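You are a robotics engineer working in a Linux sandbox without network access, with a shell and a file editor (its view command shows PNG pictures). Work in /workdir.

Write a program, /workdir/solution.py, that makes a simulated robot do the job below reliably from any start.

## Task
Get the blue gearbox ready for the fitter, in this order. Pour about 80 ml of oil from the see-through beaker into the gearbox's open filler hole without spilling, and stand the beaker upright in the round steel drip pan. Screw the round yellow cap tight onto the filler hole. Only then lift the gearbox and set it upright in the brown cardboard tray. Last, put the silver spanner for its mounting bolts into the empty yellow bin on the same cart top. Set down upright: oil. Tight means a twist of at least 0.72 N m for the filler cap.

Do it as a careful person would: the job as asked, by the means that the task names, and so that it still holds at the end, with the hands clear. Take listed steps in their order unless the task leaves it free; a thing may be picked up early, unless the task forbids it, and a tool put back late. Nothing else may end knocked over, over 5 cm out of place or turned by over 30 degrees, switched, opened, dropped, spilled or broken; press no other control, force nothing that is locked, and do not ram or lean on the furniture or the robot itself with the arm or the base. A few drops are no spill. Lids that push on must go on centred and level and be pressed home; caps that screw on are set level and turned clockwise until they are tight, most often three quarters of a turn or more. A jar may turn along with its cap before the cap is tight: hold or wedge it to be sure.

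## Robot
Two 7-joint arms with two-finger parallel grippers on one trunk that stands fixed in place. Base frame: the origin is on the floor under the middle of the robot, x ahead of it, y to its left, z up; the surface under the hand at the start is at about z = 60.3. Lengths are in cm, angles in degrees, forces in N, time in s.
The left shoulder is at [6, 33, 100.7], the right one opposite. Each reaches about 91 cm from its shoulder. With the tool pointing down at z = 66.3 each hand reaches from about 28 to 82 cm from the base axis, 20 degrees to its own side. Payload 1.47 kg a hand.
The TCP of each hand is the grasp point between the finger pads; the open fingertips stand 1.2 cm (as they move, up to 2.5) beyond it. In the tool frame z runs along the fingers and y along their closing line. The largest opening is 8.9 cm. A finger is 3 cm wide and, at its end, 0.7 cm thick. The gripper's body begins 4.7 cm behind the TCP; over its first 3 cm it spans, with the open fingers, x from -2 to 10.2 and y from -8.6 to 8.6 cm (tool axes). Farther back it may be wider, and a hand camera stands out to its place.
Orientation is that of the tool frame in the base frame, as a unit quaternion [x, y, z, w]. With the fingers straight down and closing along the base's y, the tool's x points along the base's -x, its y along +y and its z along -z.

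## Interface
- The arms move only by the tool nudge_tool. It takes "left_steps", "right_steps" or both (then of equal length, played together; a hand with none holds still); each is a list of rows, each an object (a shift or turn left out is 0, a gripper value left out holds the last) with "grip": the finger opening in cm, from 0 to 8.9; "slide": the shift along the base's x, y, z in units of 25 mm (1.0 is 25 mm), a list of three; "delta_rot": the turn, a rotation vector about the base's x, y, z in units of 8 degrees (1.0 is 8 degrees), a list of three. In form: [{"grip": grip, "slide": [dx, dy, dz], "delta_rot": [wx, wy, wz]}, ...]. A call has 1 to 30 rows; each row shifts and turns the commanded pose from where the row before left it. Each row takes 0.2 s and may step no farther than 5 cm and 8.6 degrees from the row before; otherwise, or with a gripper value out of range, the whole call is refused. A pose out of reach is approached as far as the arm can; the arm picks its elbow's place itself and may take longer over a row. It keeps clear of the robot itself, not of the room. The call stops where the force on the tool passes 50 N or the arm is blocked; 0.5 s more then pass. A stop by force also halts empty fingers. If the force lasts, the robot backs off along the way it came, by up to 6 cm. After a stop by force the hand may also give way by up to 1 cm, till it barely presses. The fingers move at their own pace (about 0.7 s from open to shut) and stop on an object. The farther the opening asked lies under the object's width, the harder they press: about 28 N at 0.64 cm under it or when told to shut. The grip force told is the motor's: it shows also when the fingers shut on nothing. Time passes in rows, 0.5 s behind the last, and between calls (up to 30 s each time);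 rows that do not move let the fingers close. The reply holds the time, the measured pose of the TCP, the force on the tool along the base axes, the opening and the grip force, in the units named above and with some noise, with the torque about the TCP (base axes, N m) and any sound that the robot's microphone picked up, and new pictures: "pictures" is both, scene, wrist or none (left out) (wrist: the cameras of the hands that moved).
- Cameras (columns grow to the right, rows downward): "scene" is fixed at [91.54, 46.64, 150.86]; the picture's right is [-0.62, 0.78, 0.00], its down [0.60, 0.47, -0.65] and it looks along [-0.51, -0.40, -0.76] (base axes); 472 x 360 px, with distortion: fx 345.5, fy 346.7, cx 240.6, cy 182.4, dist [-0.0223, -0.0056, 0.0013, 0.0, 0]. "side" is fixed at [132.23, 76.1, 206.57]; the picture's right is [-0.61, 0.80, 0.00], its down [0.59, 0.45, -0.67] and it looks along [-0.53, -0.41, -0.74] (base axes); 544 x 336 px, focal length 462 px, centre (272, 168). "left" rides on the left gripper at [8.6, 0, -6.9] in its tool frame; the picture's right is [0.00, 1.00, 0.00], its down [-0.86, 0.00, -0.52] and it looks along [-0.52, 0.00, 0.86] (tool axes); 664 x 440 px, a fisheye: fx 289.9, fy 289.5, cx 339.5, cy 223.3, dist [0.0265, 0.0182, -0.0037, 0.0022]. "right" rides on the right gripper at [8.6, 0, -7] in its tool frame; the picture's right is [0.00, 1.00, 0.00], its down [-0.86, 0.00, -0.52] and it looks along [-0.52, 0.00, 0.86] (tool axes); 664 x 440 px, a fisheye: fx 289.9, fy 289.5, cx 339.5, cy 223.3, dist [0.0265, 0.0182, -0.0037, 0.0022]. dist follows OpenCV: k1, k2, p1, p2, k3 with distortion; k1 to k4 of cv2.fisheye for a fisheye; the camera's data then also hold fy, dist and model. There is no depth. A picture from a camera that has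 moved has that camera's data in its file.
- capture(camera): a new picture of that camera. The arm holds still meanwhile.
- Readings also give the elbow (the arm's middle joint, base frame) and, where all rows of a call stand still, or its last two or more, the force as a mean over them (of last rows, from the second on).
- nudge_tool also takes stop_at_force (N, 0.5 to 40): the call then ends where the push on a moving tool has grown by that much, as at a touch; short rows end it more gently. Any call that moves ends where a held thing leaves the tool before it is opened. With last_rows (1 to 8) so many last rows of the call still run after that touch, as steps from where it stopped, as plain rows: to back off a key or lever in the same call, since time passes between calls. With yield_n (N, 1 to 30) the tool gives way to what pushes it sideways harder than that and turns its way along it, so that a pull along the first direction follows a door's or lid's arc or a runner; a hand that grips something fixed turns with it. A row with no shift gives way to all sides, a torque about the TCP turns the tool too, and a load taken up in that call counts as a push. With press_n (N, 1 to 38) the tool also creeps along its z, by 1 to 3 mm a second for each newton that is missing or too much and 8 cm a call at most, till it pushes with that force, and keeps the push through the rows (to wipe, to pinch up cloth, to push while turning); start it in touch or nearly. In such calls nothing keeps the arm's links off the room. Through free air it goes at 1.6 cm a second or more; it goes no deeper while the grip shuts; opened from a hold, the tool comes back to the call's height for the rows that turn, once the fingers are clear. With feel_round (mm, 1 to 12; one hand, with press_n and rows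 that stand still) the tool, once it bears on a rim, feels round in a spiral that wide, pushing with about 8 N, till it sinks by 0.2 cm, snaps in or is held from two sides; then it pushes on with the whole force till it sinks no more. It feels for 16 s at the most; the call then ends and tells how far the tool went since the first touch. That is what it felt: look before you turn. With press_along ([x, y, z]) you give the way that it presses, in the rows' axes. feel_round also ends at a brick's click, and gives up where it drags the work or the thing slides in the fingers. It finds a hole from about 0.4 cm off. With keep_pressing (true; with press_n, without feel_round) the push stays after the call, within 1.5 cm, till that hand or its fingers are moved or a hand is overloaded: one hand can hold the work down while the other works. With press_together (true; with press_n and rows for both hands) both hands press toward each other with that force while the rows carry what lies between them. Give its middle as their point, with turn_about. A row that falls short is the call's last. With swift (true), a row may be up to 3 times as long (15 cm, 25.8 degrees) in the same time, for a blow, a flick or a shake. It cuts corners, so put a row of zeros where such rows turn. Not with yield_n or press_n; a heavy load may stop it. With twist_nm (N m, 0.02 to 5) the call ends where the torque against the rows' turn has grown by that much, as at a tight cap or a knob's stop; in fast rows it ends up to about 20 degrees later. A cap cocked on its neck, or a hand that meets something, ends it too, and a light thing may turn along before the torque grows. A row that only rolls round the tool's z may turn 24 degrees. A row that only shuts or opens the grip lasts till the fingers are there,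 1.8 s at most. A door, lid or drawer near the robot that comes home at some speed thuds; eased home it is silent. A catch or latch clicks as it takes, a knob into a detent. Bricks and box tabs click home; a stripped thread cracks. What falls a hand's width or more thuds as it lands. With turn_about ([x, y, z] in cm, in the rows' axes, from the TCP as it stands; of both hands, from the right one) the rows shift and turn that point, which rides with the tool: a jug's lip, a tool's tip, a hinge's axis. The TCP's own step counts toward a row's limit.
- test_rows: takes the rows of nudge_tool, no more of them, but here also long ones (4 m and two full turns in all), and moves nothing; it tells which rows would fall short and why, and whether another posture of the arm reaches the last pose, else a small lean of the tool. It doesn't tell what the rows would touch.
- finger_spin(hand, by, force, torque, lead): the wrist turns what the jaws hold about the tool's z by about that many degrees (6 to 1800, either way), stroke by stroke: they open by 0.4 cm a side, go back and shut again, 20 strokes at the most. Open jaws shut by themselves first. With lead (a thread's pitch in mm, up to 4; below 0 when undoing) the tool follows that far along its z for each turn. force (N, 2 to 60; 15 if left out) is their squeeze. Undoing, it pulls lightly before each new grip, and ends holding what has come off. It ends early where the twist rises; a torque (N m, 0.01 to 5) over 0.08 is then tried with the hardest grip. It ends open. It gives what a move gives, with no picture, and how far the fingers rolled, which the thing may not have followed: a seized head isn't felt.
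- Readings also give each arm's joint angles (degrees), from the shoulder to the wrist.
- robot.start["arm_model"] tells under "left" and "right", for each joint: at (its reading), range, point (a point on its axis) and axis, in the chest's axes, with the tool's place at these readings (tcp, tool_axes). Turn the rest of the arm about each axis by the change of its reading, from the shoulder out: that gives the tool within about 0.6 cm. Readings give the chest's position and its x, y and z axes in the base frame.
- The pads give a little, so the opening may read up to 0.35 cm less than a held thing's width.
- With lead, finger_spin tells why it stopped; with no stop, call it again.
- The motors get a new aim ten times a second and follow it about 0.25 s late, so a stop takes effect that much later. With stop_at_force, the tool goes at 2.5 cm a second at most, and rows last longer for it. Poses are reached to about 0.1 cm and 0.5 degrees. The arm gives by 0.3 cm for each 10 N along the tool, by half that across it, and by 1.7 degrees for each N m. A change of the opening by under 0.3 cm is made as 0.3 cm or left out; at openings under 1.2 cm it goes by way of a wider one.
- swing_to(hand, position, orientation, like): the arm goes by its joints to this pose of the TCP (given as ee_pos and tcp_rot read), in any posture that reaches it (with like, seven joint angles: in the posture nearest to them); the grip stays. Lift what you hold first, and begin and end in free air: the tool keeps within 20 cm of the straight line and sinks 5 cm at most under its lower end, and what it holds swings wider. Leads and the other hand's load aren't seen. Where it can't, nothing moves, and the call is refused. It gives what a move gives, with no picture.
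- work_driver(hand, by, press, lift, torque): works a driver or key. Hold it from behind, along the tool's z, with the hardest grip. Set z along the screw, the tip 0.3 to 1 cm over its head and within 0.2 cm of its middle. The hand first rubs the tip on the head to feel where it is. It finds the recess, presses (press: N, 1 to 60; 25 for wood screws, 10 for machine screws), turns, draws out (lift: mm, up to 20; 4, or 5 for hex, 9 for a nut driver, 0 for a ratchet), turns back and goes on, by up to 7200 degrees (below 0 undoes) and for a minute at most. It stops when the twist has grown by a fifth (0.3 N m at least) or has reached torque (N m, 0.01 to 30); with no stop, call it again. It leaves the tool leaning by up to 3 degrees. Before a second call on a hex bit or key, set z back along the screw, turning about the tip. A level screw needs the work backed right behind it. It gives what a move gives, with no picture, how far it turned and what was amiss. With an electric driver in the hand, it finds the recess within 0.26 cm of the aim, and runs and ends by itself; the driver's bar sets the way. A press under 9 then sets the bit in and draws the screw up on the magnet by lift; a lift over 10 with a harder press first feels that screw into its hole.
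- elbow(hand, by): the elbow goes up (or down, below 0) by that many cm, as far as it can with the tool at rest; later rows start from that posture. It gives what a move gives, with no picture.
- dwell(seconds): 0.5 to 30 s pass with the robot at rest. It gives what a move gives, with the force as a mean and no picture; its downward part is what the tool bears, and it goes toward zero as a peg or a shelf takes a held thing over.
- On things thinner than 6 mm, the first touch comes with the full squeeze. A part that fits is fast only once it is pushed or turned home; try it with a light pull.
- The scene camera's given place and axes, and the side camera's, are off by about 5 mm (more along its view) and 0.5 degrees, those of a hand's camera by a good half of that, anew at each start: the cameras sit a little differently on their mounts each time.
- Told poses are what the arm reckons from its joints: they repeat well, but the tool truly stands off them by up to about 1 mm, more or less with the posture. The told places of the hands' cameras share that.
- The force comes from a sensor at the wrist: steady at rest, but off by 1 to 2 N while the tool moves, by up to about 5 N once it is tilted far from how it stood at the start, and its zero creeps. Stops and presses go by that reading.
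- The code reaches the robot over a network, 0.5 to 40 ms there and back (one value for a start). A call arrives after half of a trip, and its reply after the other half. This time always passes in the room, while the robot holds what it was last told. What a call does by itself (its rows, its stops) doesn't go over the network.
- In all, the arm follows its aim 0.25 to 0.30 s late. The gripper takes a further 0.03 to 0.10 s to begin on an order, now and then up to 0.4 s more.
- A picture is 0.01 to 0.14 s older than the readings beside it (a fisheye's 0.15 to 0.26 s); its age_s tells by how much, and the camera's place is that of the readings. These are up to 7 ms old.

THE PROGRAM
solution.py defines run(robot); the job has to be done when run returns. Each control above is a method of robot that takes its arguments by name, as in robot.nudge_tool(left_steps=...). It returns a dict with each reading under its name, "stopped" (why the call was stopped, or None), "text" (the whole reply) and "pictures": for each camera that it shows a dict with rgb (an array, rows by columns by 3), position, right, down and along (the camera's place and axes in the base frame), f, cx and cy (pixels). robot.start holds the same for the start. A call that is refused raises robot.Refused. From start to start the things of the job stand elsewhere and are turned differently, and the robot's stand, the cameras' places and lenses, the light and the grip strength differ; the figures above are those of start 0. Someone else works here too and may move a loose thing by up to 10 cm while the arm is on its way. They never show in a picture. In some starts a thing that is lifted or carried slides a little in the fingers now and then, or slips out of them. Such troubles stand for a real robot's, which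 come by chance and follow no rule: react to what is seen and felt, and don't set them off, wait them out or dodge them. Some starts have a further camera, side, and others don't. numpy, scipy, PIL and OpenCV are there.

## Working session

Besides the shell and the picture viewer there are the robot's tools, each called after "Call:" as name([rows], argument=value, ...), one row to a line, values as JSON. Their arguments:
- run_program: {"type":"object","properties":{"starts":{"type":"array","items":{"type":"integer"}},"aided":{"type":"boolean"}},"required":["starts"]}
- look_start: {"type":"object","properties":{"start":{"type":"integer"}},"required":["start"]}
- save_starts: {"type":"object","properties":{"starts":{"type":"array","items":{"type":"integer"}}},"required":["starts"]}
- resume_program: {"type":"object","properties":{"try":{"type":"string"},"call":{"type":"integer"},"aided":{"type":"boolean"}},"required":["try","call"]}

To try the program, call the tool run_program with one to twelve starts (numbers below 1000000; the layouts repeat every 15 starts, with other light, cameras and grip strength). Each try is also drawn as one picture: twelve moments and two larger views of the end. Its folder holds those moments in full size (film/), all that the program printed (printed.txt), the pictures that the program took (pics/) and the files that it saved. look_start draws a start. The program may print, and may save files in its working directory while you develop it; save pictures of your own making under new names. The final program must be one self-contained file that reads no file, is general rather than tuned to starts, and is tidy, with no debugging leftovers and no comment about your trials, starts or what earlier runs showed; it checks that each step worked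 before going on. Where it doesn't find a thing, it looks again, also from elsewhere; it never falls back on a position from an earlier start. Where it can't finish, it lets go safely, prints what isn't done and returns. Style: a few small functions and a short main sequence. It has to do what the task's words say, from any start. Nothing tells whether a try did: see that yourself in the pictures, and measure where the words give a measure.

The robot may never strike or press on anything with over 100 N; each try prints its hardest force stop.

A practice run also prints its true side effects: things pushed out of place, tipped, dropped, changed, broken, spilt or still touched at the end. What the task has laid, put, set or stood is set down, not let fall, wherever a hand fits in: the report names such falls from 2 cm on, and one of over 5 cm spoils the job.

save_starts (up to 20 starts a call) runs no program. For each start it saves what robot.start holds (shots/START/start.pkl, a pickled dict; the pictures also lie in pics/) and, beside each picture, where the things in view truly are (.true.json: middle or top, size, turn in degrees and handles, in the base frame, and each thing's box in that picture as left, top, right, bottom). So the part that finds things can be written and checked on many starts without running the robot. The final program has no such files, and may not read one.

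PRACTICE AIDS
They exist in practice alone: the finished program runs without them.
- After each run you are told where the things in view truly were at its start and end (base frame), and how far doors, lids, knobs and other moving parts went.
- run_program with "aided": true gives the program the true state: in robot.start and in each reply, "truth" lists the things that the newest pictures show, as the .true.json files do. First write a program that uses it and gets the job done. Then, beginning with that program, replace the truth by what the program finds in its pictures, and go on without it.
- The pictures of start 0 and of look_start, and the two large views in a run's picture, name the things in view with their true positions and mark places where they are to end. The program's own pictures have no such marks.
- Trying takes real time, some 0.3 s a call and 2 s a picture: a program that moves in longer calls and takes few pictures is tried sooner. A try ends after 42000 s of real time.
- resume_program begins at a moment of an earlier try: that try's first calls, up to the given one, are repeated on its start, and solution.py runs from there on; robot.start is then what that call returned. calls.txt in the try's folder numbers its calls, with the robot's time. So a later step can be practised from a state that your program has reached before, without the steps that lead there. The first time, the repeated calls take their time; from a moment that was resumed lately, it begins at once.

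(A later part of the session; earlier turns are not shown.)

```bash
cd /workdir && cat src/b_vision.py src/c_room.py; cat dev/log.py dev/x3.py dev/ed.py dev/show2.py; ls runs | tail -30
```

```text
# ---------------------------------------------------------------- what things look like

def ring(radius, z, x=0.0, y=0.0, count=24):
    """A level circle as (point, tangent) pairs; array arguments give several circles."""
    angles = np.linspace(0, 360, count, endpoint=False)
    points = stack(x, y, z)[..., None, :] + ahead(angles, np.asarray(radius)[..., None])
    return np.stack(np.broadcast_arrays(points, ahead(angles + 90, 1)), -2)


def lines(z, *corners, step=1.0):
    """A level polyline and its mirror image across the x axis, as (point, tangent) pairs."""
    pairs = []
    for a, b in zip(corners, corners[1:]):
        a, b = np.append(a, z), np.append(b, z)
        count = max(1, round(np.linalg.norm(b - a) / step))
        pairs += [(a + (b - a) * (i + 0.5) / count, (b - a) / np.linalg.norm(b - a)) for i in range(count)]
    return np.concatenate([pairs, np.array(pairs) * [1, -1, 1]])


def oblong(z, x, y, step):
    return lines(z, (-x, 0), (-x, y), (x, y), (x, 0), step=step)


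SHOULDER = ring(BODY_RADIUS, TABLE + 8.38, count=36)
HOLE = ring(HOLE_RADIUS, NECK_TOP, count=36)
FITTINGS = [lines(TABLE + 1, (5.4, 5), (8.4, 5), (8.4, 2.8)), lines(TABLE + 1, (-5.4, 5), (-8.4, 5), (-8.4, 0)),
            lines(TABLE + 5.5, (8.6, 0.65), (12.6, 0.65), (12.6, 0), step=0.7),
            lines(TABLE + 5.7, (6.5, 1), (11, 1), (11, 0), step=0.7) @ turn(90).T]
PAINT = [("blue", 1, ring(4.4, TABLE + 9.2, count=8)), ("blue", 0.5, ring(0.8, TABLE + 7, x=7, count=4))]

# name: (the turn after which it looks alike, outlines, [(colour, weight, where)])
LOOKS = {
    "gearbox": (360, [SHOULDER, HOLE, *FITTINGS], PAINT),
    "capped gearbox": (360, [SHOULDER, ring(CAP_RADIUS, CAP_TOP, count=36), *FITTINGS], PAINT),
    "cap": (0, [ring(CAP_RADIUS, TABLE + 1.5, count=48), ring(CAP_RADIUS, TABLE)],
            [("yellow", 1, ring(2, TABLE + 0.8, count=8)), ("yellow", -1, ring(4.6, TABLE + 0.8, count=8))]),
    "beaker": (0, [ring(RIM_RADIUS, TABLE + BEAKER_HEIGHT, count=60), ring(3.17, TABLE)],
               [("tan", 0.5, ring(1.5, TABLE + 3, count=6)), ("tan", 0.3, ring(1.5, TABLE + 9, count=6)),
                ("brown", -0.5, ring(5.5, TABLE + 3, count=6))]),
    "pan": (0, [ring(6.15, TABLE + 6, count=48), ring(5.45, TABLE + 0.3)], [("grey", 0.3, ring(3, TABLE + 2))]),
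    "tray": (180, [oblong(TABLE + 4.8, 12.75, 9.8, 1.3)],
             [("brown", 1, oblong(TABLE + 4.8, 11, 8, 5)), ("brown", -0.5, oblong(TABLE + 4.8, 15, 12, 6))]),
    "bin": (360, [lines(TABLE + 13, (-8.3, 9.6), (13.3, 9.6), (13.3, 0), step=1.3),
                  lines(TABLE + 7.4, (-13.4, 9.5), (-13.4, 0), step=1.3)],
            [("yellow", 1, oblong(TABLE + 11, 11, 8, 5))]),
    "spanner": (360, [ring(1.45, TABLE + 0.6, x=-8.93, count=16), ring(0.8, TABLE + 0.6, x=-8.93, count=10),
                      lines(TABLE + 0.6, (-7.2, 0.56), (6.3, 0.56), step=1.1),
                      lines(TABLE + 0.6, (6.6, 0.56), (8, 1.5), (10.35, 1.45), step=0.6),
                      lines(TABLE + 0.6, (10.35, 0.74), (8.78, 0.74), (8.78, 0), step=0.6)],
                [("grey", 0.6, lines(TABLE + 0.6, (-7, 0), (8, 0), step=2)),
                 ("grey", 0.6, lines(TABLE + 0.6, (-6, 1.6), (6, 1.6), step=3))]),
}


# ---------------------------------------------------------------- seeing

class View:
    """A hand camera's picture, white-balanced on the gripper's body at its lower edge."""

    def __init__(self, picture, mount):
        self.camera, self.mount = picture, mount
        rgb = cv2.GaussianBlur(picture["rgb"].astype(np.float32), (0, 0), 0.8) + 4
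        column = int(picture["cx"])
        white = np.median(rgb[-15:-2, column - 60:column + 60], (0, 1))
        r, g, b = np.moveaxis(np.log(rgb / white), -1, 0)
        self.image = np.dstack([(r + g + b) / 3, (r + g) / 2 - b, r - g])    # light, yellowness, redness

    def pixels(self, points, mount=None):
        """Where points show; `mount` is the camera's shift and turn from its nominal place."""
        c, mount = self.camera, self.mount if mount is None else mount
        local = (points - c["position"]) @ np.array([c["right"], c["down"], c["along"]]).T - mount[:3]
        local = local @ Rotation.from_rotvec(mount[3:], degrees=True).as_matrix()
        across = np.hypot(local[..., 0], local[..., 1]) + 1e-9
        angle = np.arctan2(across, local[..., 2])
        scale = angle * np.polyval([*c["dist"][::-1], 1], angle ** 2) / across
        return local[..., :2] * scale[..., None] * [c["f"], c["fy"]] + [c["cx"] - 0.5, c["cy"] - 0.5]

    def trace(self, outline, mount=None):
        """An outline's pixels and its normals there (outward for a ring)."""
        pixels = self.pixels(outline[..., 0, :], mount)
        normals = (self.pixels(outline[..., 0, :] + 0.05 * outline[..., 1, :], mount) - pixels) @ [[0, 1], [-1, 0]]
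        return pixels, normals / (np.linalg.norm(normals, axis=-1, keepdims=True) + 1e-9)

    def sample(self, pixels):
        return np.stack([map_coordinates(self.image[..., i], [pixels[..., 1], pixels[..., 0]], order=1, cval=np.nan)
                         for i in range(3)], -1)

    def contrast(self, outline):
        """How the picture changes across each point of an outline."""
        pixels, normals = self.trace(outline)
        return np.nan_to_num(self.sample(pixels + normals) - self.sample(pixels - normals))


def colours(image):
    """How well each pixel fits each colour, from 0 to 1."""
    light, yellowness, redness = np.moveaxis(image, -1, 0)
    yellow = ramp(yellowness - 2 * redness, 0.35, 0.65)
    return {"yellow": yellow,
            "brown": ramp(redness, 0.08, 0.16) * (1 - yellow),
            "tan": ramp(yellowness, 0.0, 0.15) * (1 - yellow),
            "blue": ramp(-yellowness - redness, 0.3, 0.55) * ramp(light, -2.0, -1.5),
            "grey": ramp(abs(yellowness) + abs(redness), 0.45, 0.25) * ramp(light, -1.2, -0.7)}


def level_maps(views, xs, ys, z):
    """Colours and edge directions (as doubled angles) in the plane at height z, over all views."""
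    plane = stack(xs[:, None], ys, z)
    maps, total = {}, 0
    for view in views:
        smooth = cv2.GaussianBlur(view.image, (0, 0), 20 / max(view.camera["position"][2] - z, 10))
        image = cv2.remap(smooth, view.pixels(plane).astype(np.float32), None, cv2.INTER_LINEAR,
                          borderValue=(np.nan,) * 3)
        along_x, along_y = np.gradient(image, axis=(0, 1))
        slope = np.nan_to_num(along_x + 1j * along_y)
        layers = dict(colours(image), edge=(slope ** 2).sum(-1) / ((abs(slope) ** 2).sum(-1) + 0.025 ** 2))
        trust = (image[..., 0] > -3) * (30 / np.linalg.norm(plane - view.camera["position"], axis=-1)) ** 4
        total = total + trust
        for key, layer in layers.items():
            maps[key] = maps.get(key, 0) + np.nan_to_num(layer) * trust
    return {key: gaussian_filter(layer / (total + 0.02), 1.0)[::2, ::2].astype(layers[key].dtype)
            for key, layer in maps.items()}


def search(views, name, low, high, lift):
    """The few places between the corners `low` and `high` at which a thing's looks fit best, with their scores."""
    period, outlines, patches = LOOKS[name]
    cell, border = 0.4, 50
    xs, ys = (np.arange(a - border * cell, b + border * cell, cell / 2) for a, b in zip(low, high))
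    outline = np.concatenate(outlines)
    terms = [("edge", point, -complex(way[0], -way[1]) ** 2 / len(outline)) for point, way in outline]
    terms += [(colour, point, weight / len(where) / 2) for colour, weight, where in patches for point in where[:, 0]]
    maps = {z: level_maps(views, xs, ys, z + lift) for z in {point[2] for _, point, _ in terms}}

    def score_map(yaw):
        spin, total = complex(*ahead(yaw, 1)[:2]), 0
        for key, (x, y, z), weight in terms:
            offset = complex(x, y) * spin / cell
            i, j = round(offset.real), round(offset.imag)
            layer = maps[z][key][border + i:i - border, border + j:j - border]
            total = total + (layer * (weight / spin ** 2 if key == "edge" else weight)).real
        return total

    yaws = np.arange(0, max(period, 1), 4)
    scores = np.array([score_map(yaw) for yaw in yaws])
    for _ in range(4):
        k, i, j = np.unravel_index(scores.argmax(), scores.shape)
        yield np.array([low[0] + i * cell, low[1] + j * cell, yaws[k]]), scores[k, i, j]
        scores[:, max(i - 25, 0):i + 26, max(j - 25, 0):j + 26] = -1


def nearest_edges(view, outline, mount, reach):
    """For each point of an outline the edge nearby in the picture: its pixel, its normal and its strength."""
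    pixels, normals = view.trace(outline, mount)
    steps = np.arange(-reach - 1, reach + 1.01, 0.2)
    profile = view.sample(pixels[:, None] + steps[:, None] * normals[:, None])
    contrast = np.nan_to_num(np.linalg.norm(profile[:, 8:] - profile[:, :-8], axis=-1))
    steps, peaks = steps[5:-5], contrast[:, 1:-1]
    peaks = peaks * (peaks >= np.maximum(contrast[:, 2:], contrast[:, :-2]))
    pick = (np.sqrt(peaks) * np.exp(-(steps / reach) ** 2)).argmax(1)
    return pixels + steps[pick, None] * normals, normals, ramp(peaks[np.arange(len(pick)), pick], 0.02, 0.08)


def fit_outline(views, model, guess, spread, reaches=(10, 6, 3, 2)):
    """Fit model(values) -> (outline, camera mount or None) to the edges in the views.

    Gives the values and, for each view, the share of the outline that lies on an edge.
    """
    def misses(values):
        outline, mount = model(values)
        return np.array([((view.pixels(outline[:, 0], mount) - pixels) * normals).sum(1)
                         for view, (pixels, normals, _) in zip(views, found)])

    values = guess = np.array(guess, float)
    for reach in reaches:
        found = [nearest_edges(view, *model(values), reach) for view in views]
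        strength = np.array([edges[2] for edges in found])
        values = least_squares(lambda v: np.r_[(misses(v) * strength).ravel(), (v - guess) / spread],
                               values, loss="cauchy", f_scale=reach / 3, max_nfev=15).x
    return values, ((abs(misses(values)) < 1.5) * strength).mean(1)


def refine(views, name, place, lift=0.0):
    """A thing's exact place near a guess, and the share of its outline that shows there in the best view."""
    outline = np.concatenate(LOOKS[name][1])
    place, shares = fit_outline(views, lambda p: (outline @ turn(p[2]).T + [at(p, lift), np.zeros(3)], None),
                                place, [2, 2, 10])
    return place, shares.max()


def find(views, name, low, high, lift=0.0):
    """A thing's place between the corners `low` and `high`, and how sure that is."""
    fits = [(*refine(views, name, place, lift), score) for place, score in search(views, name, low, high, lift)]
    return max(((place, share + score) for place, share, score in fits), key=lambda fit: fit[1])




# ---------------------------------------------------------------- room to move

# upright solids: (x, y, half length, half width, rounding, height)
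HOUSING = [(0, 0, 0, 0, BODY_RADIUS, 8.4), (0, 0, 0, 0, 4.4, 9.4), (0, 0, 0, 0, CAP_RADIUS, 12.3)]
FEET_AND_BOSS = [(0, 0, 8.4, 5, 0, 1.7), (7, 0, 1.3, 2.8, 0, 8.3)]
SHAFTS = [(10, 0, 2.6, 0.65, 0, 6.2), (0, 8, 1, 3, 0, 6.7)]
SOLIDS = {"gearbox": HOUSING + FEET_AND_BOSS + SHAFTS, "capped gearbox": HOUSING + FEET_AND_BOSS + SHAFTS,
          "cap": [(0, 0, 0, 0, CAP_RADIUS, 1.6)], "beaker": [(0, 0, 0, 0, RIM_RADIUS, BEAKER_HEIGHT)],
          "pan": [(0, 0, 0, 0, 6.2, 6)], "tray": [(0, 0, 13, 10, 0, 4.9)], "bin": [(0, 0, 13.6, 10, 0, 13)],
          "spanner": [(0, 0, 10.4, 1.5, 0, 0.8)]}
ROBOT_BEAM = [(0, 0, 16, 50, 0, 14)]
WALL = 0.7


def fingertip(width):
    """How far the fingers reach beyond the grasp point at this opening."""
    return 2.46 - 0.105 * (width / 2 - 0.95) ** 2


def hand_shape(width):
    """Tool-frame points on the outside of a hand with this opening."""
    finger = [(0, fingertip(width)), (0.7, fingertip(width)), (1.5, 0.3), (0, -1), (1.5, -1.5), (2.5, -3),
              (3.5, -5), (4.3, -6.5), (4.3, -8)]
    half = [(x, width / 2 + y, z) for x in (-1.5, 0, 1.5) for y, z in finger]
    half += [(x, y, z) for x in (-2, 2.5) for y in (2, 5.4) for z in (-4.7, -8, -12, -16)]
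    half += [(x, 1.4, z) for x in (6, 10.5) for z in (-6.3, -9.5)] + [(-5.8, 2.5, z) for z in (-8, -12)]
    half += [(x, y, z) for x, y in ((5, 0), (0, 5), (-5, 0)) for z in (-20, -26)]
    return np.concatenate([half, np.array(half) * [1, -1, 1]])


def clearance(points, solids, place=np.zeros(3), within=False):
    """The least distance of each set of points from a thing's solids or, `within` it, from its wall."""
    x, y, z = np.moveaxis((points - at(place, TABLE)) @ turn(place[2]), -1, 0)

    def beyond(a, b):
        return np.hypot(np.maximum(a, 0), np.maximum(b, 0)) + np.minimum(np.maximum(a, b), 0)

    gaps = []
    for centre_x, centre_y, half_x, half_y, rounding, height in solids:
        level = beyond(abs(x - centre_x) - half_x, abs(y - centre_y) - half_y) - rounding
        gaps.append(beyond(-level - WALL if within else level, z - height).min(-1))
    return np.min(gaps, 0)


def tight(margin):
    """The cost of a margin: it grows beyond any use as the margin vanishes."""
    return 1 / np.maximum(margin, 1e-3)


def cheapest(cost, what):
    require(cost.min() < 20, f"there is no room to {what}")
    return np.unravel_index(cost.argmin(), cost.shape)
import pickle, time, sys, traceback
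np.set_printoptions(precision=2,suppress=True,linewidth=200)
_F=open('log.txt','w')
def say(*a): _F.write(' '.join(map(str,a))+'\n'); _F.flush()
_print=print
def print(*a,**k): _print(*a,**k); say('>>>',*a)
LOG=[]; TRUTH={}; RAW={}; CALLS=[0]
TN={'worm gearbox':'gearbox','filler cap':'cap','oil beaker':'beaker','cleaning pan':'pan','kit tray':'tray','parts bin':'bin','spanner':'spanner'}
def _truth(r):
    for t in r.get('truth') or []:
        if 'top' in t: t=dict(t,centre=t['top'],name={'wash beaker':'cleaning pan'}.get(t['name'],t['name']))
        if 'centre' in t and t['name'] in TN:
            n=TN[t['name']]; c=np.array(t['centre'][:2]); RAW[n]=t
            if n=='gearbox': c=c-turn(t['yaw'])[:2,:2]@[2.1,2.7]
            p=np.r_[c,t['yaw']+90*(n=='bin')]
            if n in TRUTH and np.hypot(*(p-TRUTH[n])[:2])>.5 and n not in HELD: say('   TRUTH',n,TRUTH[n],'->',p,'z',t['centre'][2])
            TRUTH[n]=p
HELD={'beaker','cap'}
def _who(k=2):
    return '/'.join(f.name for f in traceback.extract_stack()[:-k] if f.name not in ('<module>','run','attempt','<genexpr>','<dictcomp>','<lambda>','<listcomp>','_w','_run','main','go','follow','play') and 'solution' in f.filename)
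def _look(self):
    self.cell.call("dwell", seconds=0.5)
    r=self.cell.robot.capture(camera=self.name); CALLS[0]+=1; _truth(r)
    v=View(r["pictures"][self.name], self.mount); v.idx=len(LOG)
    LOG.append(dict(pic=r["pictures"][self.name],hand=self.name,pose=self.pose,mount=self.mount,truth=dict(TRUTH),raw=dict(RAW),who=_who(),call=CALLS[0],places=dict(self.cell.places),width=self.read('gripper_width')))
    return v
Arm.look=_look
def _err(name,p):
    t=TRUTH.get(name.replace('capped ',''))
    if t is None: return p
    e=p-t; per=LOOKS[name][0]; e[2]=(e[2]+per/2)%per-per/2 if per else 0
    return f'err {e}'
_find,_refine=find,refine; _depth=[0]
def find(views,name,*a):
    _depth[0]=1; t=time.process_time(); p,s=_find(views,name,*a); _depth[0]=0
    say(f'  FIND {name} {_who(1)} v{views[-1].idx} z{LOG[views[-1].idx]["pose"][2]:.0f} {_err(name,p)} sure {s:.2f} ({time.process_time()-t:.1f}s)'); return p,s
def refine(views,name,*a):
    p,s=_refine(views,name,*a)
    if not _depth[0]: say(f'  REFINE {name} {_who(1)} v{views[-1].idx} z{LOG[views[-1].idx]["pose"][2]:.0f} {_err(name,p)} share {s:.2f}')
    return p,s
_call=Cell.call
def call(self,tool,**k):
    t0=time.time(); _call(self,tool,**k); CALLS[0]+=1
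    if tool=='dwell' and k['seconds']<1 and 'haul' not in _who(): return
    r=self.reply; s=f"#{CALLS[0]} t{r['clock']:.0f} r{time.time()-t0:.0f} {_who()} {tool if tool!='nudge_tool' else ''}"
    for a in self.arms:
        if f'{a.name}_steps' in k or k.get('hand')==a.name or tool=='dwell':
            s+=f" | {a.name[0].upper()}{len(k.get(a.name+'_steps',''))} {np.round(a.pose,1).tolist()} F{r[a.name+'_force']} T{r[a.name+'_torque']} w{r[a.name+'_gripper_width']} g{r[a.name+'_grasp_force']} q{np.round(a.read('joint angles')).astype(int).tolist()}"
    say(s.replace(', ',' '))
    tail=r['text'].split('chest axes')[-1].split('\n')[1:]
    if tail or r['stopped']: say('   NOTE',r['stopped'],'|',' '.join(tail)[:500])
Cell.call=call
def _spy(name):
    f=globals()[name]
    def _w(*a,**k):
        o=f(*a,**k); say('  ',name.upper(),{x.name:p for x,p in o.items()} if isinstance(o,dict) else o); return o
    globals()[name]=_w
for _n in ('plan_pour','plan_slide','plan_squeeze','plan_tightening','find_held_cap','plan_spanner'): _spy(_n)
_measure=HeldBeaker.measure
def measure(self):
    v=_measure(self); say('   MEASURE %.1f'%v,'rim',self.rim@frame(0,45).T,'pitch %.1f'%(self.tilt-45),'true',RAW.get('beaker',{}).get('tilt')); return v
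HeldBeaker.measure=measure
_cheapest=cheapest
def cheapest(c,w): say(f'   cost {c.min():.1f} {w}'); return _cheapest(c,w)
_run=run
def run(robot):
    t0=time.time()
    try: (globals().get('trial') or _run)(robot)
    except Exception: print(traceback.format_exc()[-700:])
    pickle.dump(LOG,open('log.pkl','wb')); print('real',round(time.time()-t0),'calls',CALLS[0],'pics',len(LOG))

_fo=fit_outline
def fit_outline(*a,**k):
    o=_fo(*a,**k); w=_who(1)
    if 'refine' not in w: say('  FIT',w,o)
    return o
DOSE=0; SQUEEZE=24
def trial(robot):
    cell=Cell(robot)
    for what,step,needed in STEPS:
        for retry in range(2):
            try:
                if retry or any(cell.places.get(name,0) is None for name in needed): survey(cell,needed)
                step(cell); break
            except Failed as f: print(f'Could not {what}: {f}')
            finally: get_clear(cell)
        else:
            if step not in (pack_gearbox,): return
def sub(f,a,b):
    s=open('/workdir/src/'+f).read(); assert s.count(a)==1,(f,a,s.count(a)); open('/workdir/src/'+f,'w').write(s.replace(a,b))
import sys,pickle,cv2,numpy as np
sys.path.insert(0,'/workdir')
from mont import mont
ims=[]; C={}
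for a in sys.argv[3:]:
    r,i=a.split(':'); run,st=r.split('_')
    if r not in C: C[r]=pickle.load(open(f'/workdir/runs/{int(run):03d}_start{st}/log.pkl','rb'))
    l=C[r][int(i)]
    im=np.ascontiguousarray(l['pic']['rgb'][:,:,::-1]); cv2.putText(im,f"{a} {l['who'][-40:]}",(5,15),0,.5,(0,255,0)); ims.append(im)
mont(ims,int(sys.argv[1]),'/workdir/v/a.png',float(sys.argv[2]))
014_start7
014_start8
015_start0
015_start1
015_start10
015_start11
015_start12
015_start14
015_start2
015_start4
015_start5
015_start6
015_start7
015_start9
016_start2
016_start8
017_start2
017_start8
018_start0
018_start10
018_start11
018_start12
018_start13
018_start2
018_start3
018_start5
018_start6
018_start7
018_start8
018_start9
```

```bash
cd /workdir && ls runs/018_start5; cat runs/018_start5/printed.txt; grep -n -i "blocked" -B12 -A6 runs/018_start5/log.txt | cut -c1-330 | head -80
```

```text
calls.txt
film
film.png
log.pkl
log.txt
pics
printed.txt
solution.py
Could not set the gearbox in the tray: the carry was stopped: stopped in row 7 (right hand): the arm was blocked (hand on something outside); the commanded pose is now the measured one
real 1193 calls 340 pics 77
185-#218 t392 r9 trial/pack_gearbox/carry_gearbox/__init__/approach  | L7 [46.9 10.4 72.2 -61.3 45.0 -0.0] F[0.2 0.8 -0.5] T[-0.13 -0.02 -0.05] w8.88 g0.2 q[43 27 -21 138 124 40 -153] | R7 [48.6 -1.1 72.1 78.4 45.0 -0.3] F[-0.2 1.4 0.3] T[-0.21 -0.06 -0.05] w8.88 g0.1 q[30 33 -1 124 105 34 -147]
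186-  REFINE capped gearbox trial/pack_gearbox/carry_gearbox/__init__/approach/in_place/refine v51 z72 err [-0.01 -0.17  0.39] share 0.66
187-#223 t396 r9 trial/pack_gearbox/carry_gearbox/__init__/approach  | L7 [47.0 10.3 67.1 -61.3 45.0 -0.1] F[0.3 0.6 -0.4] T[-0.1 0.0 -0.05] w8.88 g0.0 q[42 37 -20 134 130 45 -158] | R7 [48.6 -1.1 67.2 78.6 45.2 0.3] F[0.1 1.1 0.3] T[-0.19 -0.02 -0.01] w8.88 g0.1 q[30 42 -1 119 110 36 -153]
188-  REFINE capped gearbox trial/pack_gearbox/carry_gearbox/__init__/approach/in_place/refine v53 z67 err [-0.05 -0.15  0.33] share 0.56
189-#228 t399 r3 trial/pack_gearbox/carry_gearbox/__init__/approach  | L1 [47.0 10.3 67.1 -61.8 45.0 -0.1] F[0.2 0.7 -0.4] T[-0.1 -0.01 -0.05] w8.88 g0.0 q[42 37 -20 134 129 46 -158] | R1 [48.6 -1.0 67.2 78.5 44.8 -0.0] F[0.1 1.0 -0.4] T[-0.11 -0.05 -0.01] w8.88 g0.0 q[30 41 -1 119 110 35 -153]
190-#229 t400 r3 trial/pack_gearbox/carry_gearbox/__init__  | L3 [47.3 9.5 67.2 -61.8 45.0 -0.1] F[0.4 0.5 -0.2] T[-0.08 0.02 -0.05] w8.88 g0.1 q[42 37 -20 133 130 45 -157] | R3 [48.7 -0.2 67.1 78.2 45.4 -0.1] F[0.1 1.3 -0.2] T[-0.16 -0.03 -0.02] w8.88 g0.0 q[30 42 -1 118 112 35 -154]
191-#230 t403 r5 trial/pack_gearbox/carry_gearbox/__init__/press  | L10 [47.4 9.3 67.2 -60.7 44.2 0.3] F[-7.4 24.9 8.7] T[-0.25 -0.22 -0.09] w8.97 g1.7 q[44 37 -20 133 131 43 -157] | R10 [48.7 0.1 67.1 77.7 44.6 -0.1] F[-3.3 -23.4 6.4] T[0.09 -0.09 0.4] w8.91 g0.5 q[31 42 -1 118 112 34 -153]
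192-#231 t405 r4 trial/pack_gearbox/carry_gearbox/haul/move  | L9 [47.5 9.1 68.8 -60.1 43.0 0.2] F[-3.3 23.8 -8.8] T[0.05 -0.05 0.16] w8.97 g0.7 q[44 34 -20 134 129 39 -154] | R9 [48.7 0.0 68.4 76.1 43.2 1.0] F[3.0 -21.7 -13.3] T[-0.27 0.38 -0.28] w8.91 g0.5 q[32 40 -1 119 110 32 -148]
193-#232 t407 r4 trial/pack_gearbox/carry_gearbox/haul/move  | L7 [47.5 9.1 74.8 -60.1 43.4 -0.3] F[-3.9 25.0 -6.0] T[-0.18 0.05 0.1] w8.97 g1.5 q[45 22 -20 137 121 34 -146] | R7 [48.7 0.1 74.4 75.9 43.1 0.8] F[4.3 -23.0 -16.6] T[-0.32 0.31 -0.29] w8.97 g0.4 q[32 30 0 124 103 30 -139]
194-#233 t409 r4 trial/pack_gearbox/carry_gearbox/haul/move  | L7 [56.0 8.9 74.7 -60.2 43.5 -0.3] F[-4.3 23.9 -5.6] T[-0.17 0.12 0.07] w8.97 g1.7 q[40 32 -20 123 110 36 -135] | R7 [57.2 -0.2 74.5 75.7 43.3 0.6] F[4.1 -21.8 -16.2] T[-0.42 0.16 -0.34] w8.97 g0.7 q[30 38 -3 109 89 33 -128]
195-#234 t411 r4 trial/pack_gearbox/carry_gearbox/haul/move  | L7 [64.2 8.5 74.6 -60.2 43.5 -0.3] F[-6.2 24.6 -5.0] T[-0.22 0.17 -0.07] w8.97 g1.0 q[36 42 -21 106 100 38 -124] | R7 [65.4 -0.5 74.4 75.6 43.0 0.5] F[6.2 -22.3 -17.3] T[-0.41 0.14 -0.33] w8.97 g0.6 q[27 49 -6 92 79 38 -116]
196-#235 t414 r5 trial/pack_gearbox/carry_gearbox/haul/move  | L7 [72.4 8.1 74.6 -60.3 43.2 -0.3] F[0.1 0.4 0.5] T[-0.06 0.02 -0.05] w8.88 g0.1 q[31 54 -22 86 90 41 -110] | R7 [73.6 -0.5 74.6 75.4 43.1 0.5] F[0.1 1.6 1.4] T[-0.27 -0.03 -0.02] w8.88 g0.1 q[24 63 -9 66 69 45 -103]
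197:   NOTE stopped in row 7 (right hand): the arm was blocked (hand on something outside); the commanded pose is now the measured one | stops so far: 1 stopped in row 7 (right hand): the arm was blocked (hand on something outside); the commanded pose is now the measured one
198-#236 t415 r2 trial/pack_gearbox/carry_gearbox/release  | L4 [71.7 9.6 74.4 -60.2 43.2 -0.4] F[0.3 0.6 -0.5] T[-0.12 0.01 -0.07] w8.88 g0.1 q[30 53 -22 89 91 42 -113] | R4 [73.2 -2.2 74.2 75.4 43.0 0.6] F[0.0 1.7 -0.2] T[-0.21 -0.06 -0.05] w8.88 g0.1 q[22 61 -8 70 69 46 -105]
199-   NOTE None | stops so far: 1
200-#237 t418 r3 trial/pack_gearbox/carry_gearbox/release  | L9 [71.7 9.3 86.3 -60.2 43.2 -0.4] F[0.3 0.6 -0.7] T[-0.13 -0.01 -0.07] w8.88 g0.0 q[35 40 -28 93 79 45 -100] | R9 [73.3 -1.9 86.3 75.5 43.0 0.6] F[0.0 1.2 -0.1] T[-0.16 -0.04 -0.02] w8.88 g0.0 q[25 49 -14 73 64 52 -96]
201-   NOTE None | stops so far: 1
202:>>> Could not set the gearbox in the tray: the carry was stopped: stopped in row 7 (right hand): the arm was blocked (hand on something outside); the commanded pose is now the measured one
203-#238 t420 r3 trial/get_clear/park/swing swing_to | L0 [42.0 45.0 100.0 0.2 0.1 -0.1] F[0.8 0.4 -0.4] T[-0.06 0.12 0.01] w8.88 g0.0 q[-18 -19 -1 130 0 68 -18]
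204-   NOTE None | stops so far: 1
205-#239 t422 r3 trial/get_clear/park/swing swing_to | R0 [41.9 -45.1 100.0 -0.1 0.1 0.1] F[-0.1 -0.2 0.2] T[0.02 -0.03 0.0] w8.88 g0.1 q[-17 -19 -2 130 0 68 -18]
206-   NOTE None | stops so far: 1
207-#240 t425 r2 trial/survey/swing swing_to | L0 [47.0 27.1 95.0 0.1 -0.0 0.0] F[0.0 0.6 -0.3] T[-0.08 0.0 0.0] w8.88 g0.1 q[7 -9 1 130 0 59 8]
208-   NOTE None | stops so far: 1
```

```bash
cd /workdir && for d in runs/018_start{6,10}; do echo == $d; cat $d/printed.txt; grep -n -E "press|haul|land|NOTE stop" $d/log.txt | grep -v "stops so far: [0-9]$" | sed 's/trial.pack_gearbox.carry_gearbox.//' | cut -c1-290; done
```

```text
== runs/018_start6
Could not set the gearbox in the tray: the carry was stopped: stopped in row 8 (left hand): the arm was blocked (hand on something outside); the commanded pose is now the measured one
Could not set the gearbox in the tray: not found: capped gearbox
Could not put the spanner into the bin: the hands do not get to the bin
Could not put the spanner into the bin: a move was stopped: stopped in row 8 (left hand): the held thing left the tool; the commanded pose is now the measured one
real 1590 calls 342 pics 80
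64:   NOTE stopped in row 10 (left hand): the force on the tool changed by as much as was asked; the commanded pose now lies on the row's line, as far along as the tool got | stopped in row 10 (left hand): the force on the tool changed by as much as was asked; the commanded pose now lies o
99:   NOTE stopped in row 8 (right hand): the force on the tool changed by as much as was asked; the commanded pose now lies on the row's line, as far along as the tool got | stopped in row 8 (right hand): the force on the tool changed by as much as was asked; the commanded pose now lies o
101:   NOTE stopped in row 5 (right hand): it sank and bears again, or is held from two sides; the commanded pose is now the measured one | stopped in row 5 (right hand): it sank and bears again, or is held from two sides; the commanded pose is now the measured one
112:   NOTE stopped in row 15 (right hand): the torque grew by the amount asked; the commanded pose is now the measured one | stopped in row 15 (right hand): the torque grew by the amount asked; the commanded pose is now the measured one
191:#230 t397 r7 __init__/press  | L10 [49.1 -6.0 67.1 -57.6 44.5 0.6] F[-10.1 24.5 10.4] T[-0.32 -0.08 0.09] w8.96 g0.7 q[50 45 -9 111 146 25 -154] | R10 [50.4 -14.9 67.1 75.3 44.1 -0.4] F[1.1 -22.0 1.3] T[0.09 -0.15 0.02] w8.92 g0.7 q[20 39 -10 126 101 45 -156]
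192:#231 t400 r4 haul/move  | L9 [48.9 -5.9 68.2 -57.4 42.9 -0.6] F[-4.3 22.7 -11.0] T[-0.28 0.62 0.1] w8.96 g0.9 q[49 43 -7 112 142 22 -150] | R9 [50.1 -14.8 68.9 74.5 43.4 0.2] F[3.5 -22.5 -11.7] T[-0.13 0.02 -0.24] w8.92 g0.8 q[21 35 -10 128 99 43 -153]
193:#232 t402 r4 haul/move  | L8 [49.2 -5.9 74.2 -57.3 42.2 -0.0] F[-4.0 24.2 -16.0] T[-0.05 0.45 0.05] w8.96 g1.1 q[48 34 -5 115 134 16 -143] | R8 [50.4 -14.7 74.8 74.7 43.8 0.7] F[3.3 -24.2 -6.8] T[0.1 0.21 -0.2] w8.96 g0.8 q[22 25 -11 132 91 43 -144]
194:#233 t404 r4 haul/move  | L8 [58.2 -3.0 74.2 -57.1 42.2 0.0] F[-4.6 26.0 -18.1] T[0.11 0.34 0.01] w8.96 g0.4 q[39 41 -4 105 111 17 -126] | R8 [59.4 -11.8 74.8 74.5 43.7 0.8] F[3.5 -25.8 -4.1] T[0.1 0.34 -0.17] w8.96 g1.1 q[22 36 -11 113 85 44 -132]
195:#234 t407 r5 haul/move  | L8 [67.4 0.5 74.3 -56.7 42.2 0.1] F[2.2 3.2 -0.2] T[-0.21 0.06 -0.17] w8.88 g0.2 q[33 49 -8 92 92 23 -110] | R8 [68.3 -8.3 74.8 74.5 43.5 0.8] F[0.1 0.2 -0.6] T[-0.01 0.05 -0.02] w8.88 g0.1 q[21 49 -10 90 77 46 -118]
196:   NOTE stopped in row 8 (left hand): the arm was blocked (hand on something outside); the commanded pose is now the measured one | stops so far: 1 stopped in row 8 (left hand): the arm was blocked (hand on something outside); the commanded pose is now the measured one
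248:   NOTE stopped in row 9 (left hand): the force on the tool changed by as much as was asked; the commanded pose now lies on the row's line, as far along as the tool got | stops so far: 1 stopped in row 9 (left hand): the force on the tool changed by as much as was asked; the commanded 
291:   NOTE stopped in row 9 (left hand): the force on the tool changed by as much as was asked; the commanded pose now lies on the row's line, as far along as the tool got | stops so far: 1 stopped in row 9 (left hand): the force on the tool changed by as much as was asked; the commanded 
332:   NOTE stopped in row 8 (left hand): the force on the tool changed by as much as was asked; the commanded pose now lies on the row's line, as far along as the tool got | stops so far: 1 stopped in row 8 (left hand): the force on the tool changed by as much as was asked; the commanded 
356:   NOTE stopped in row 8 (left hand): the held thing left the tool; the commanded pose is now the measured one | heard: thud stops so far: 1 stopped in row 8 (left hand): the held thing left the tool; the commanded pose is now the measured one
== runs/018_start10
Could not pour the oil and stand the beaker in the pan: the left arm fell short of its aim
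Could not set the gearbox in the tray: the carry was stopped: stopped in row 10 (left hand): the arm was blocked; the commanded pose is now the measured one
Could not set the gearbox in the tray: the carry was stopped: stopped in row 2 (left hand): the arm was blocked (hand on something outside); the commanded pose is now the measured one
Could not put the spanner into the bin: a move was stopped: stopped in row 6 (left hand): the held thing left the tool; the commanded pose is now the measured one
Could not put the spanner into the bin: a move was stopped: stopped in row 24 (left hand): the held thing left the tool; the commanded pose is now the measured one
real 1458 calls 380 pics 89
52:   NOTE stopped in row 9 (left hand): the force on the tool changed by as much as was asked; the commanded pose now lies on the row's line, as far along as the tool got | stopped in row 9 (left hand): the force on the tool changed by as much as was asked; the commanded pose now lies on 
103:   NOTE stopped in row 10 (left hand): the force on the tool changed by as much as was asked; the commanded pose now lies on the row's line, as far along as the tool got | stopped in row 10 (left hand): the force on the tool changed by as much as was asked; the commanded pose now lies 
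138:   NOTE stopped in row 11 (right hand): the force on the tool changed by as much as was asked; the commanded pose now lies on the row's line, as far along as the tool got | stopped in row 11 (right hand): the force on the tool changed by as much as was asked; the commanded pose now lie
149:   NOTE stopped in row 15 (right hand): the torque grew by the amount asked; the commanded pose is now the measured one | stopped in row 15 (right hand): the torque grew by the amount asked; the commanded pose is now the measured one
224:#265 t459 r5 __init__/press  | L10 [42.2 -0.6 67.1 -62.7 43.7 0.1] F[-9.6 25.0 10.7] T[-0.21 -0.11 -0.21] w8.97 g1.2 q[68 40 -26 131 144 40 -150] | R10 [44.0 -9.6 67.2 85.7 44.5 -0.3] F[1.1 -22.0 3.5] T[0.13 -0.09 0.11] w8.97 g0.9 q[32 36 -14 132 102 48 -160]
225:#266 t462 r4 haul/move  | L9 [42.1 -0.7 68.6 -62.7 42.3 -1.2] F[-5.9 23.3 -9.2] T[-0.16 0.59 -0.26] w8.97 g1.2 q[68 37 -26 132 140 37 -146] | R9 [43.8 -9.7 68.9 85.5 43.5 0.1] F[4.8 -23.2 -12.0] T[-0.19 -0.14 0.1] w8.97 g0.3 q[33 33 -14 134 100 46 -158]
226:#267 t463 r3 haul/move  | L7 [42.1 -0.7 74.5 -62.7 42.3 -1.0] F[-5.5 23.6 -9.8] T[-0.13 0.52 -0.23] w8.97 g1.5 q[69 26 -27 135 132 30 -142] | R7 [43.8 -9.7 74.8 85.5 43.7 0.2] F[4.5 -23.3 -11.4] T[-0.15 -0.05 0.12] w8.97 g0.6 q[34 21 -15 138 92 44 -148]
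227:#268 t466 r4 haul/move  | L10 [51.4 -7.4 74.4 -62.9 42.5 -1.2] F[-7.3 22.2 -9.4] T[-0.17 0.57 -0.35] w8.97 g1.1 q[63 39 -24 112 118 28 -123] | R10 [53.1 -16.4 74.8 85.2 43.8 -0.1] F[6.4 -22.0 -11.7] T[-0.18 -0.11 0.03] w8.97 g1.0 q[24 31 -20 123 80 54 -143]
228:#269 t468 r4 haul/move  | L10 [60.4 -14.1 74.3 -63.1 42.7 -1.4] F[-9.8 22.0 -9.6] T[-0.19 0.56 -0.42] w8.97 g1.8 q[58 55 -23 87 100 28 -101] | R10 [62.1 -23.1 74.8 84.9 43.7 -0.2] F[8.7 -21.7 -11.9] T[-0.19 -0.14 -0.14] w8.97 g0.6 q[15 43 -22 103 72 64 -138]
229:#270 t472 r5 haul/move  | L10 [68.6 -21.0 71.0 -63.1 41.6 -2.0] F[-2.4 2.1 -3.2] T[-0.31 -0.27 0.09] w8.87 g0.1 q[49 85 -29 39 79 34 -66] | R10 [71.0 -27.1 75.6 86.7 45.2 -0.6] F[0.3 -1.4 1.5] T[0.0 0.0 0.06] w8.87 g0.0 q[5 58 -20 73 67 74 -129]
230:   NOTE stopped in row 10 (left hand): the arm was blocked; the commanded pose is now the measured one | stops so far: 1 stopped in row 10 (left hand): the arm was blocked; the commanded pose is now the measured one
275:#310 t534 r2 __init__/press  | L10 [68.9 -21.6 67.2 -64.3 45.2 -0.2] F[-6.5 14.2 3.6] T[-0.07 -0.03 0.04] w8.91 g0.9 q[32 98 30 24 3 22 -49] | R10 [68.7 -30.2 67.1 63.9 44.6 -0.1] F[0.8 -9.0 -0.7] T[0.03 -0.03 -0.19] w8.91 g0.4 q[-1 56 -9 91 80 49 -134]
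277:#311 t535 r2 haul/move  | L9 [68.9 -21.6 67.2 -64.2 45.4 -0.2] F[-8.1 19.2 4.2] T[-0.06 -0.01 0.02] w8.91 g1.0 q[33 99 30 23 3 22 -49] | R9 [68.7 -30.2 67.1 63.5 44.4 -0.1] F[3.0 -13.0 -2.9] T[0.06 0.04 -0.2] w8.91 g0.7 q[0 56 -9 92 80 49 -134]
281:#313 t539 r3 haul/move  | L2 [68.6 -21.6 74.2 -63.4 43.2 -2.4] F[-0.7 -0.2 2.1] T[0.14 -0.01 0.03] w8.87 g0.2 q[27 79 27 49 4 18 -42] | R2 [68.4 -29.5 74.8 62.8 43.4 -0.1] F[-0.9 -0.1 0.1] T[0.0 -0.09 -0.04] w8.87 g0.1 q[2 44 -11 99 75 49 -126]
282:   NOTE stopped in row 2 (left hand): the arm was blocked (hand on something outside); the commanded pose is now the measured one | stops so far: 2 stopped in row 2 (left hand): the arm was blocked (hand on something outside); the commanded pose is now the measured one
313:   NOTE stopped in row 8 (left hand): the force on the tool changed by as much as was asked; the commanded pose now lies on the row's line, as far along as the tool got | stops so far: 2 stopped in row 8 (left hand): the force on the tool changed by as much as was asked; the commanded 
321:   NOTE stopped in row 6 (left hand): the held thing left the tool; the commanded pose is now the measured one | heard: thud stops so far: 2 stopped in row 6 (left hand): the held thing left the tool; the commanded pose is now the measured one
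362:   NOTE stopped in row 8 (left hand): the force on the tool changed by as much as was asked; the commanded pose now lies on the row's line, as far along as the tool got | stops so far: 2 stopped in row 8 (left hand): the force on the tool changed by as much as was asked; the commanded 
388:   NOTE stopped in row 24 (left hand): the held thing left the tool; the commanded pose is now the measured one | heard: thud stops so far: 2 stopped in row 24 (left hand): the held thing left the tool; the commanded pose is now the measured one
```

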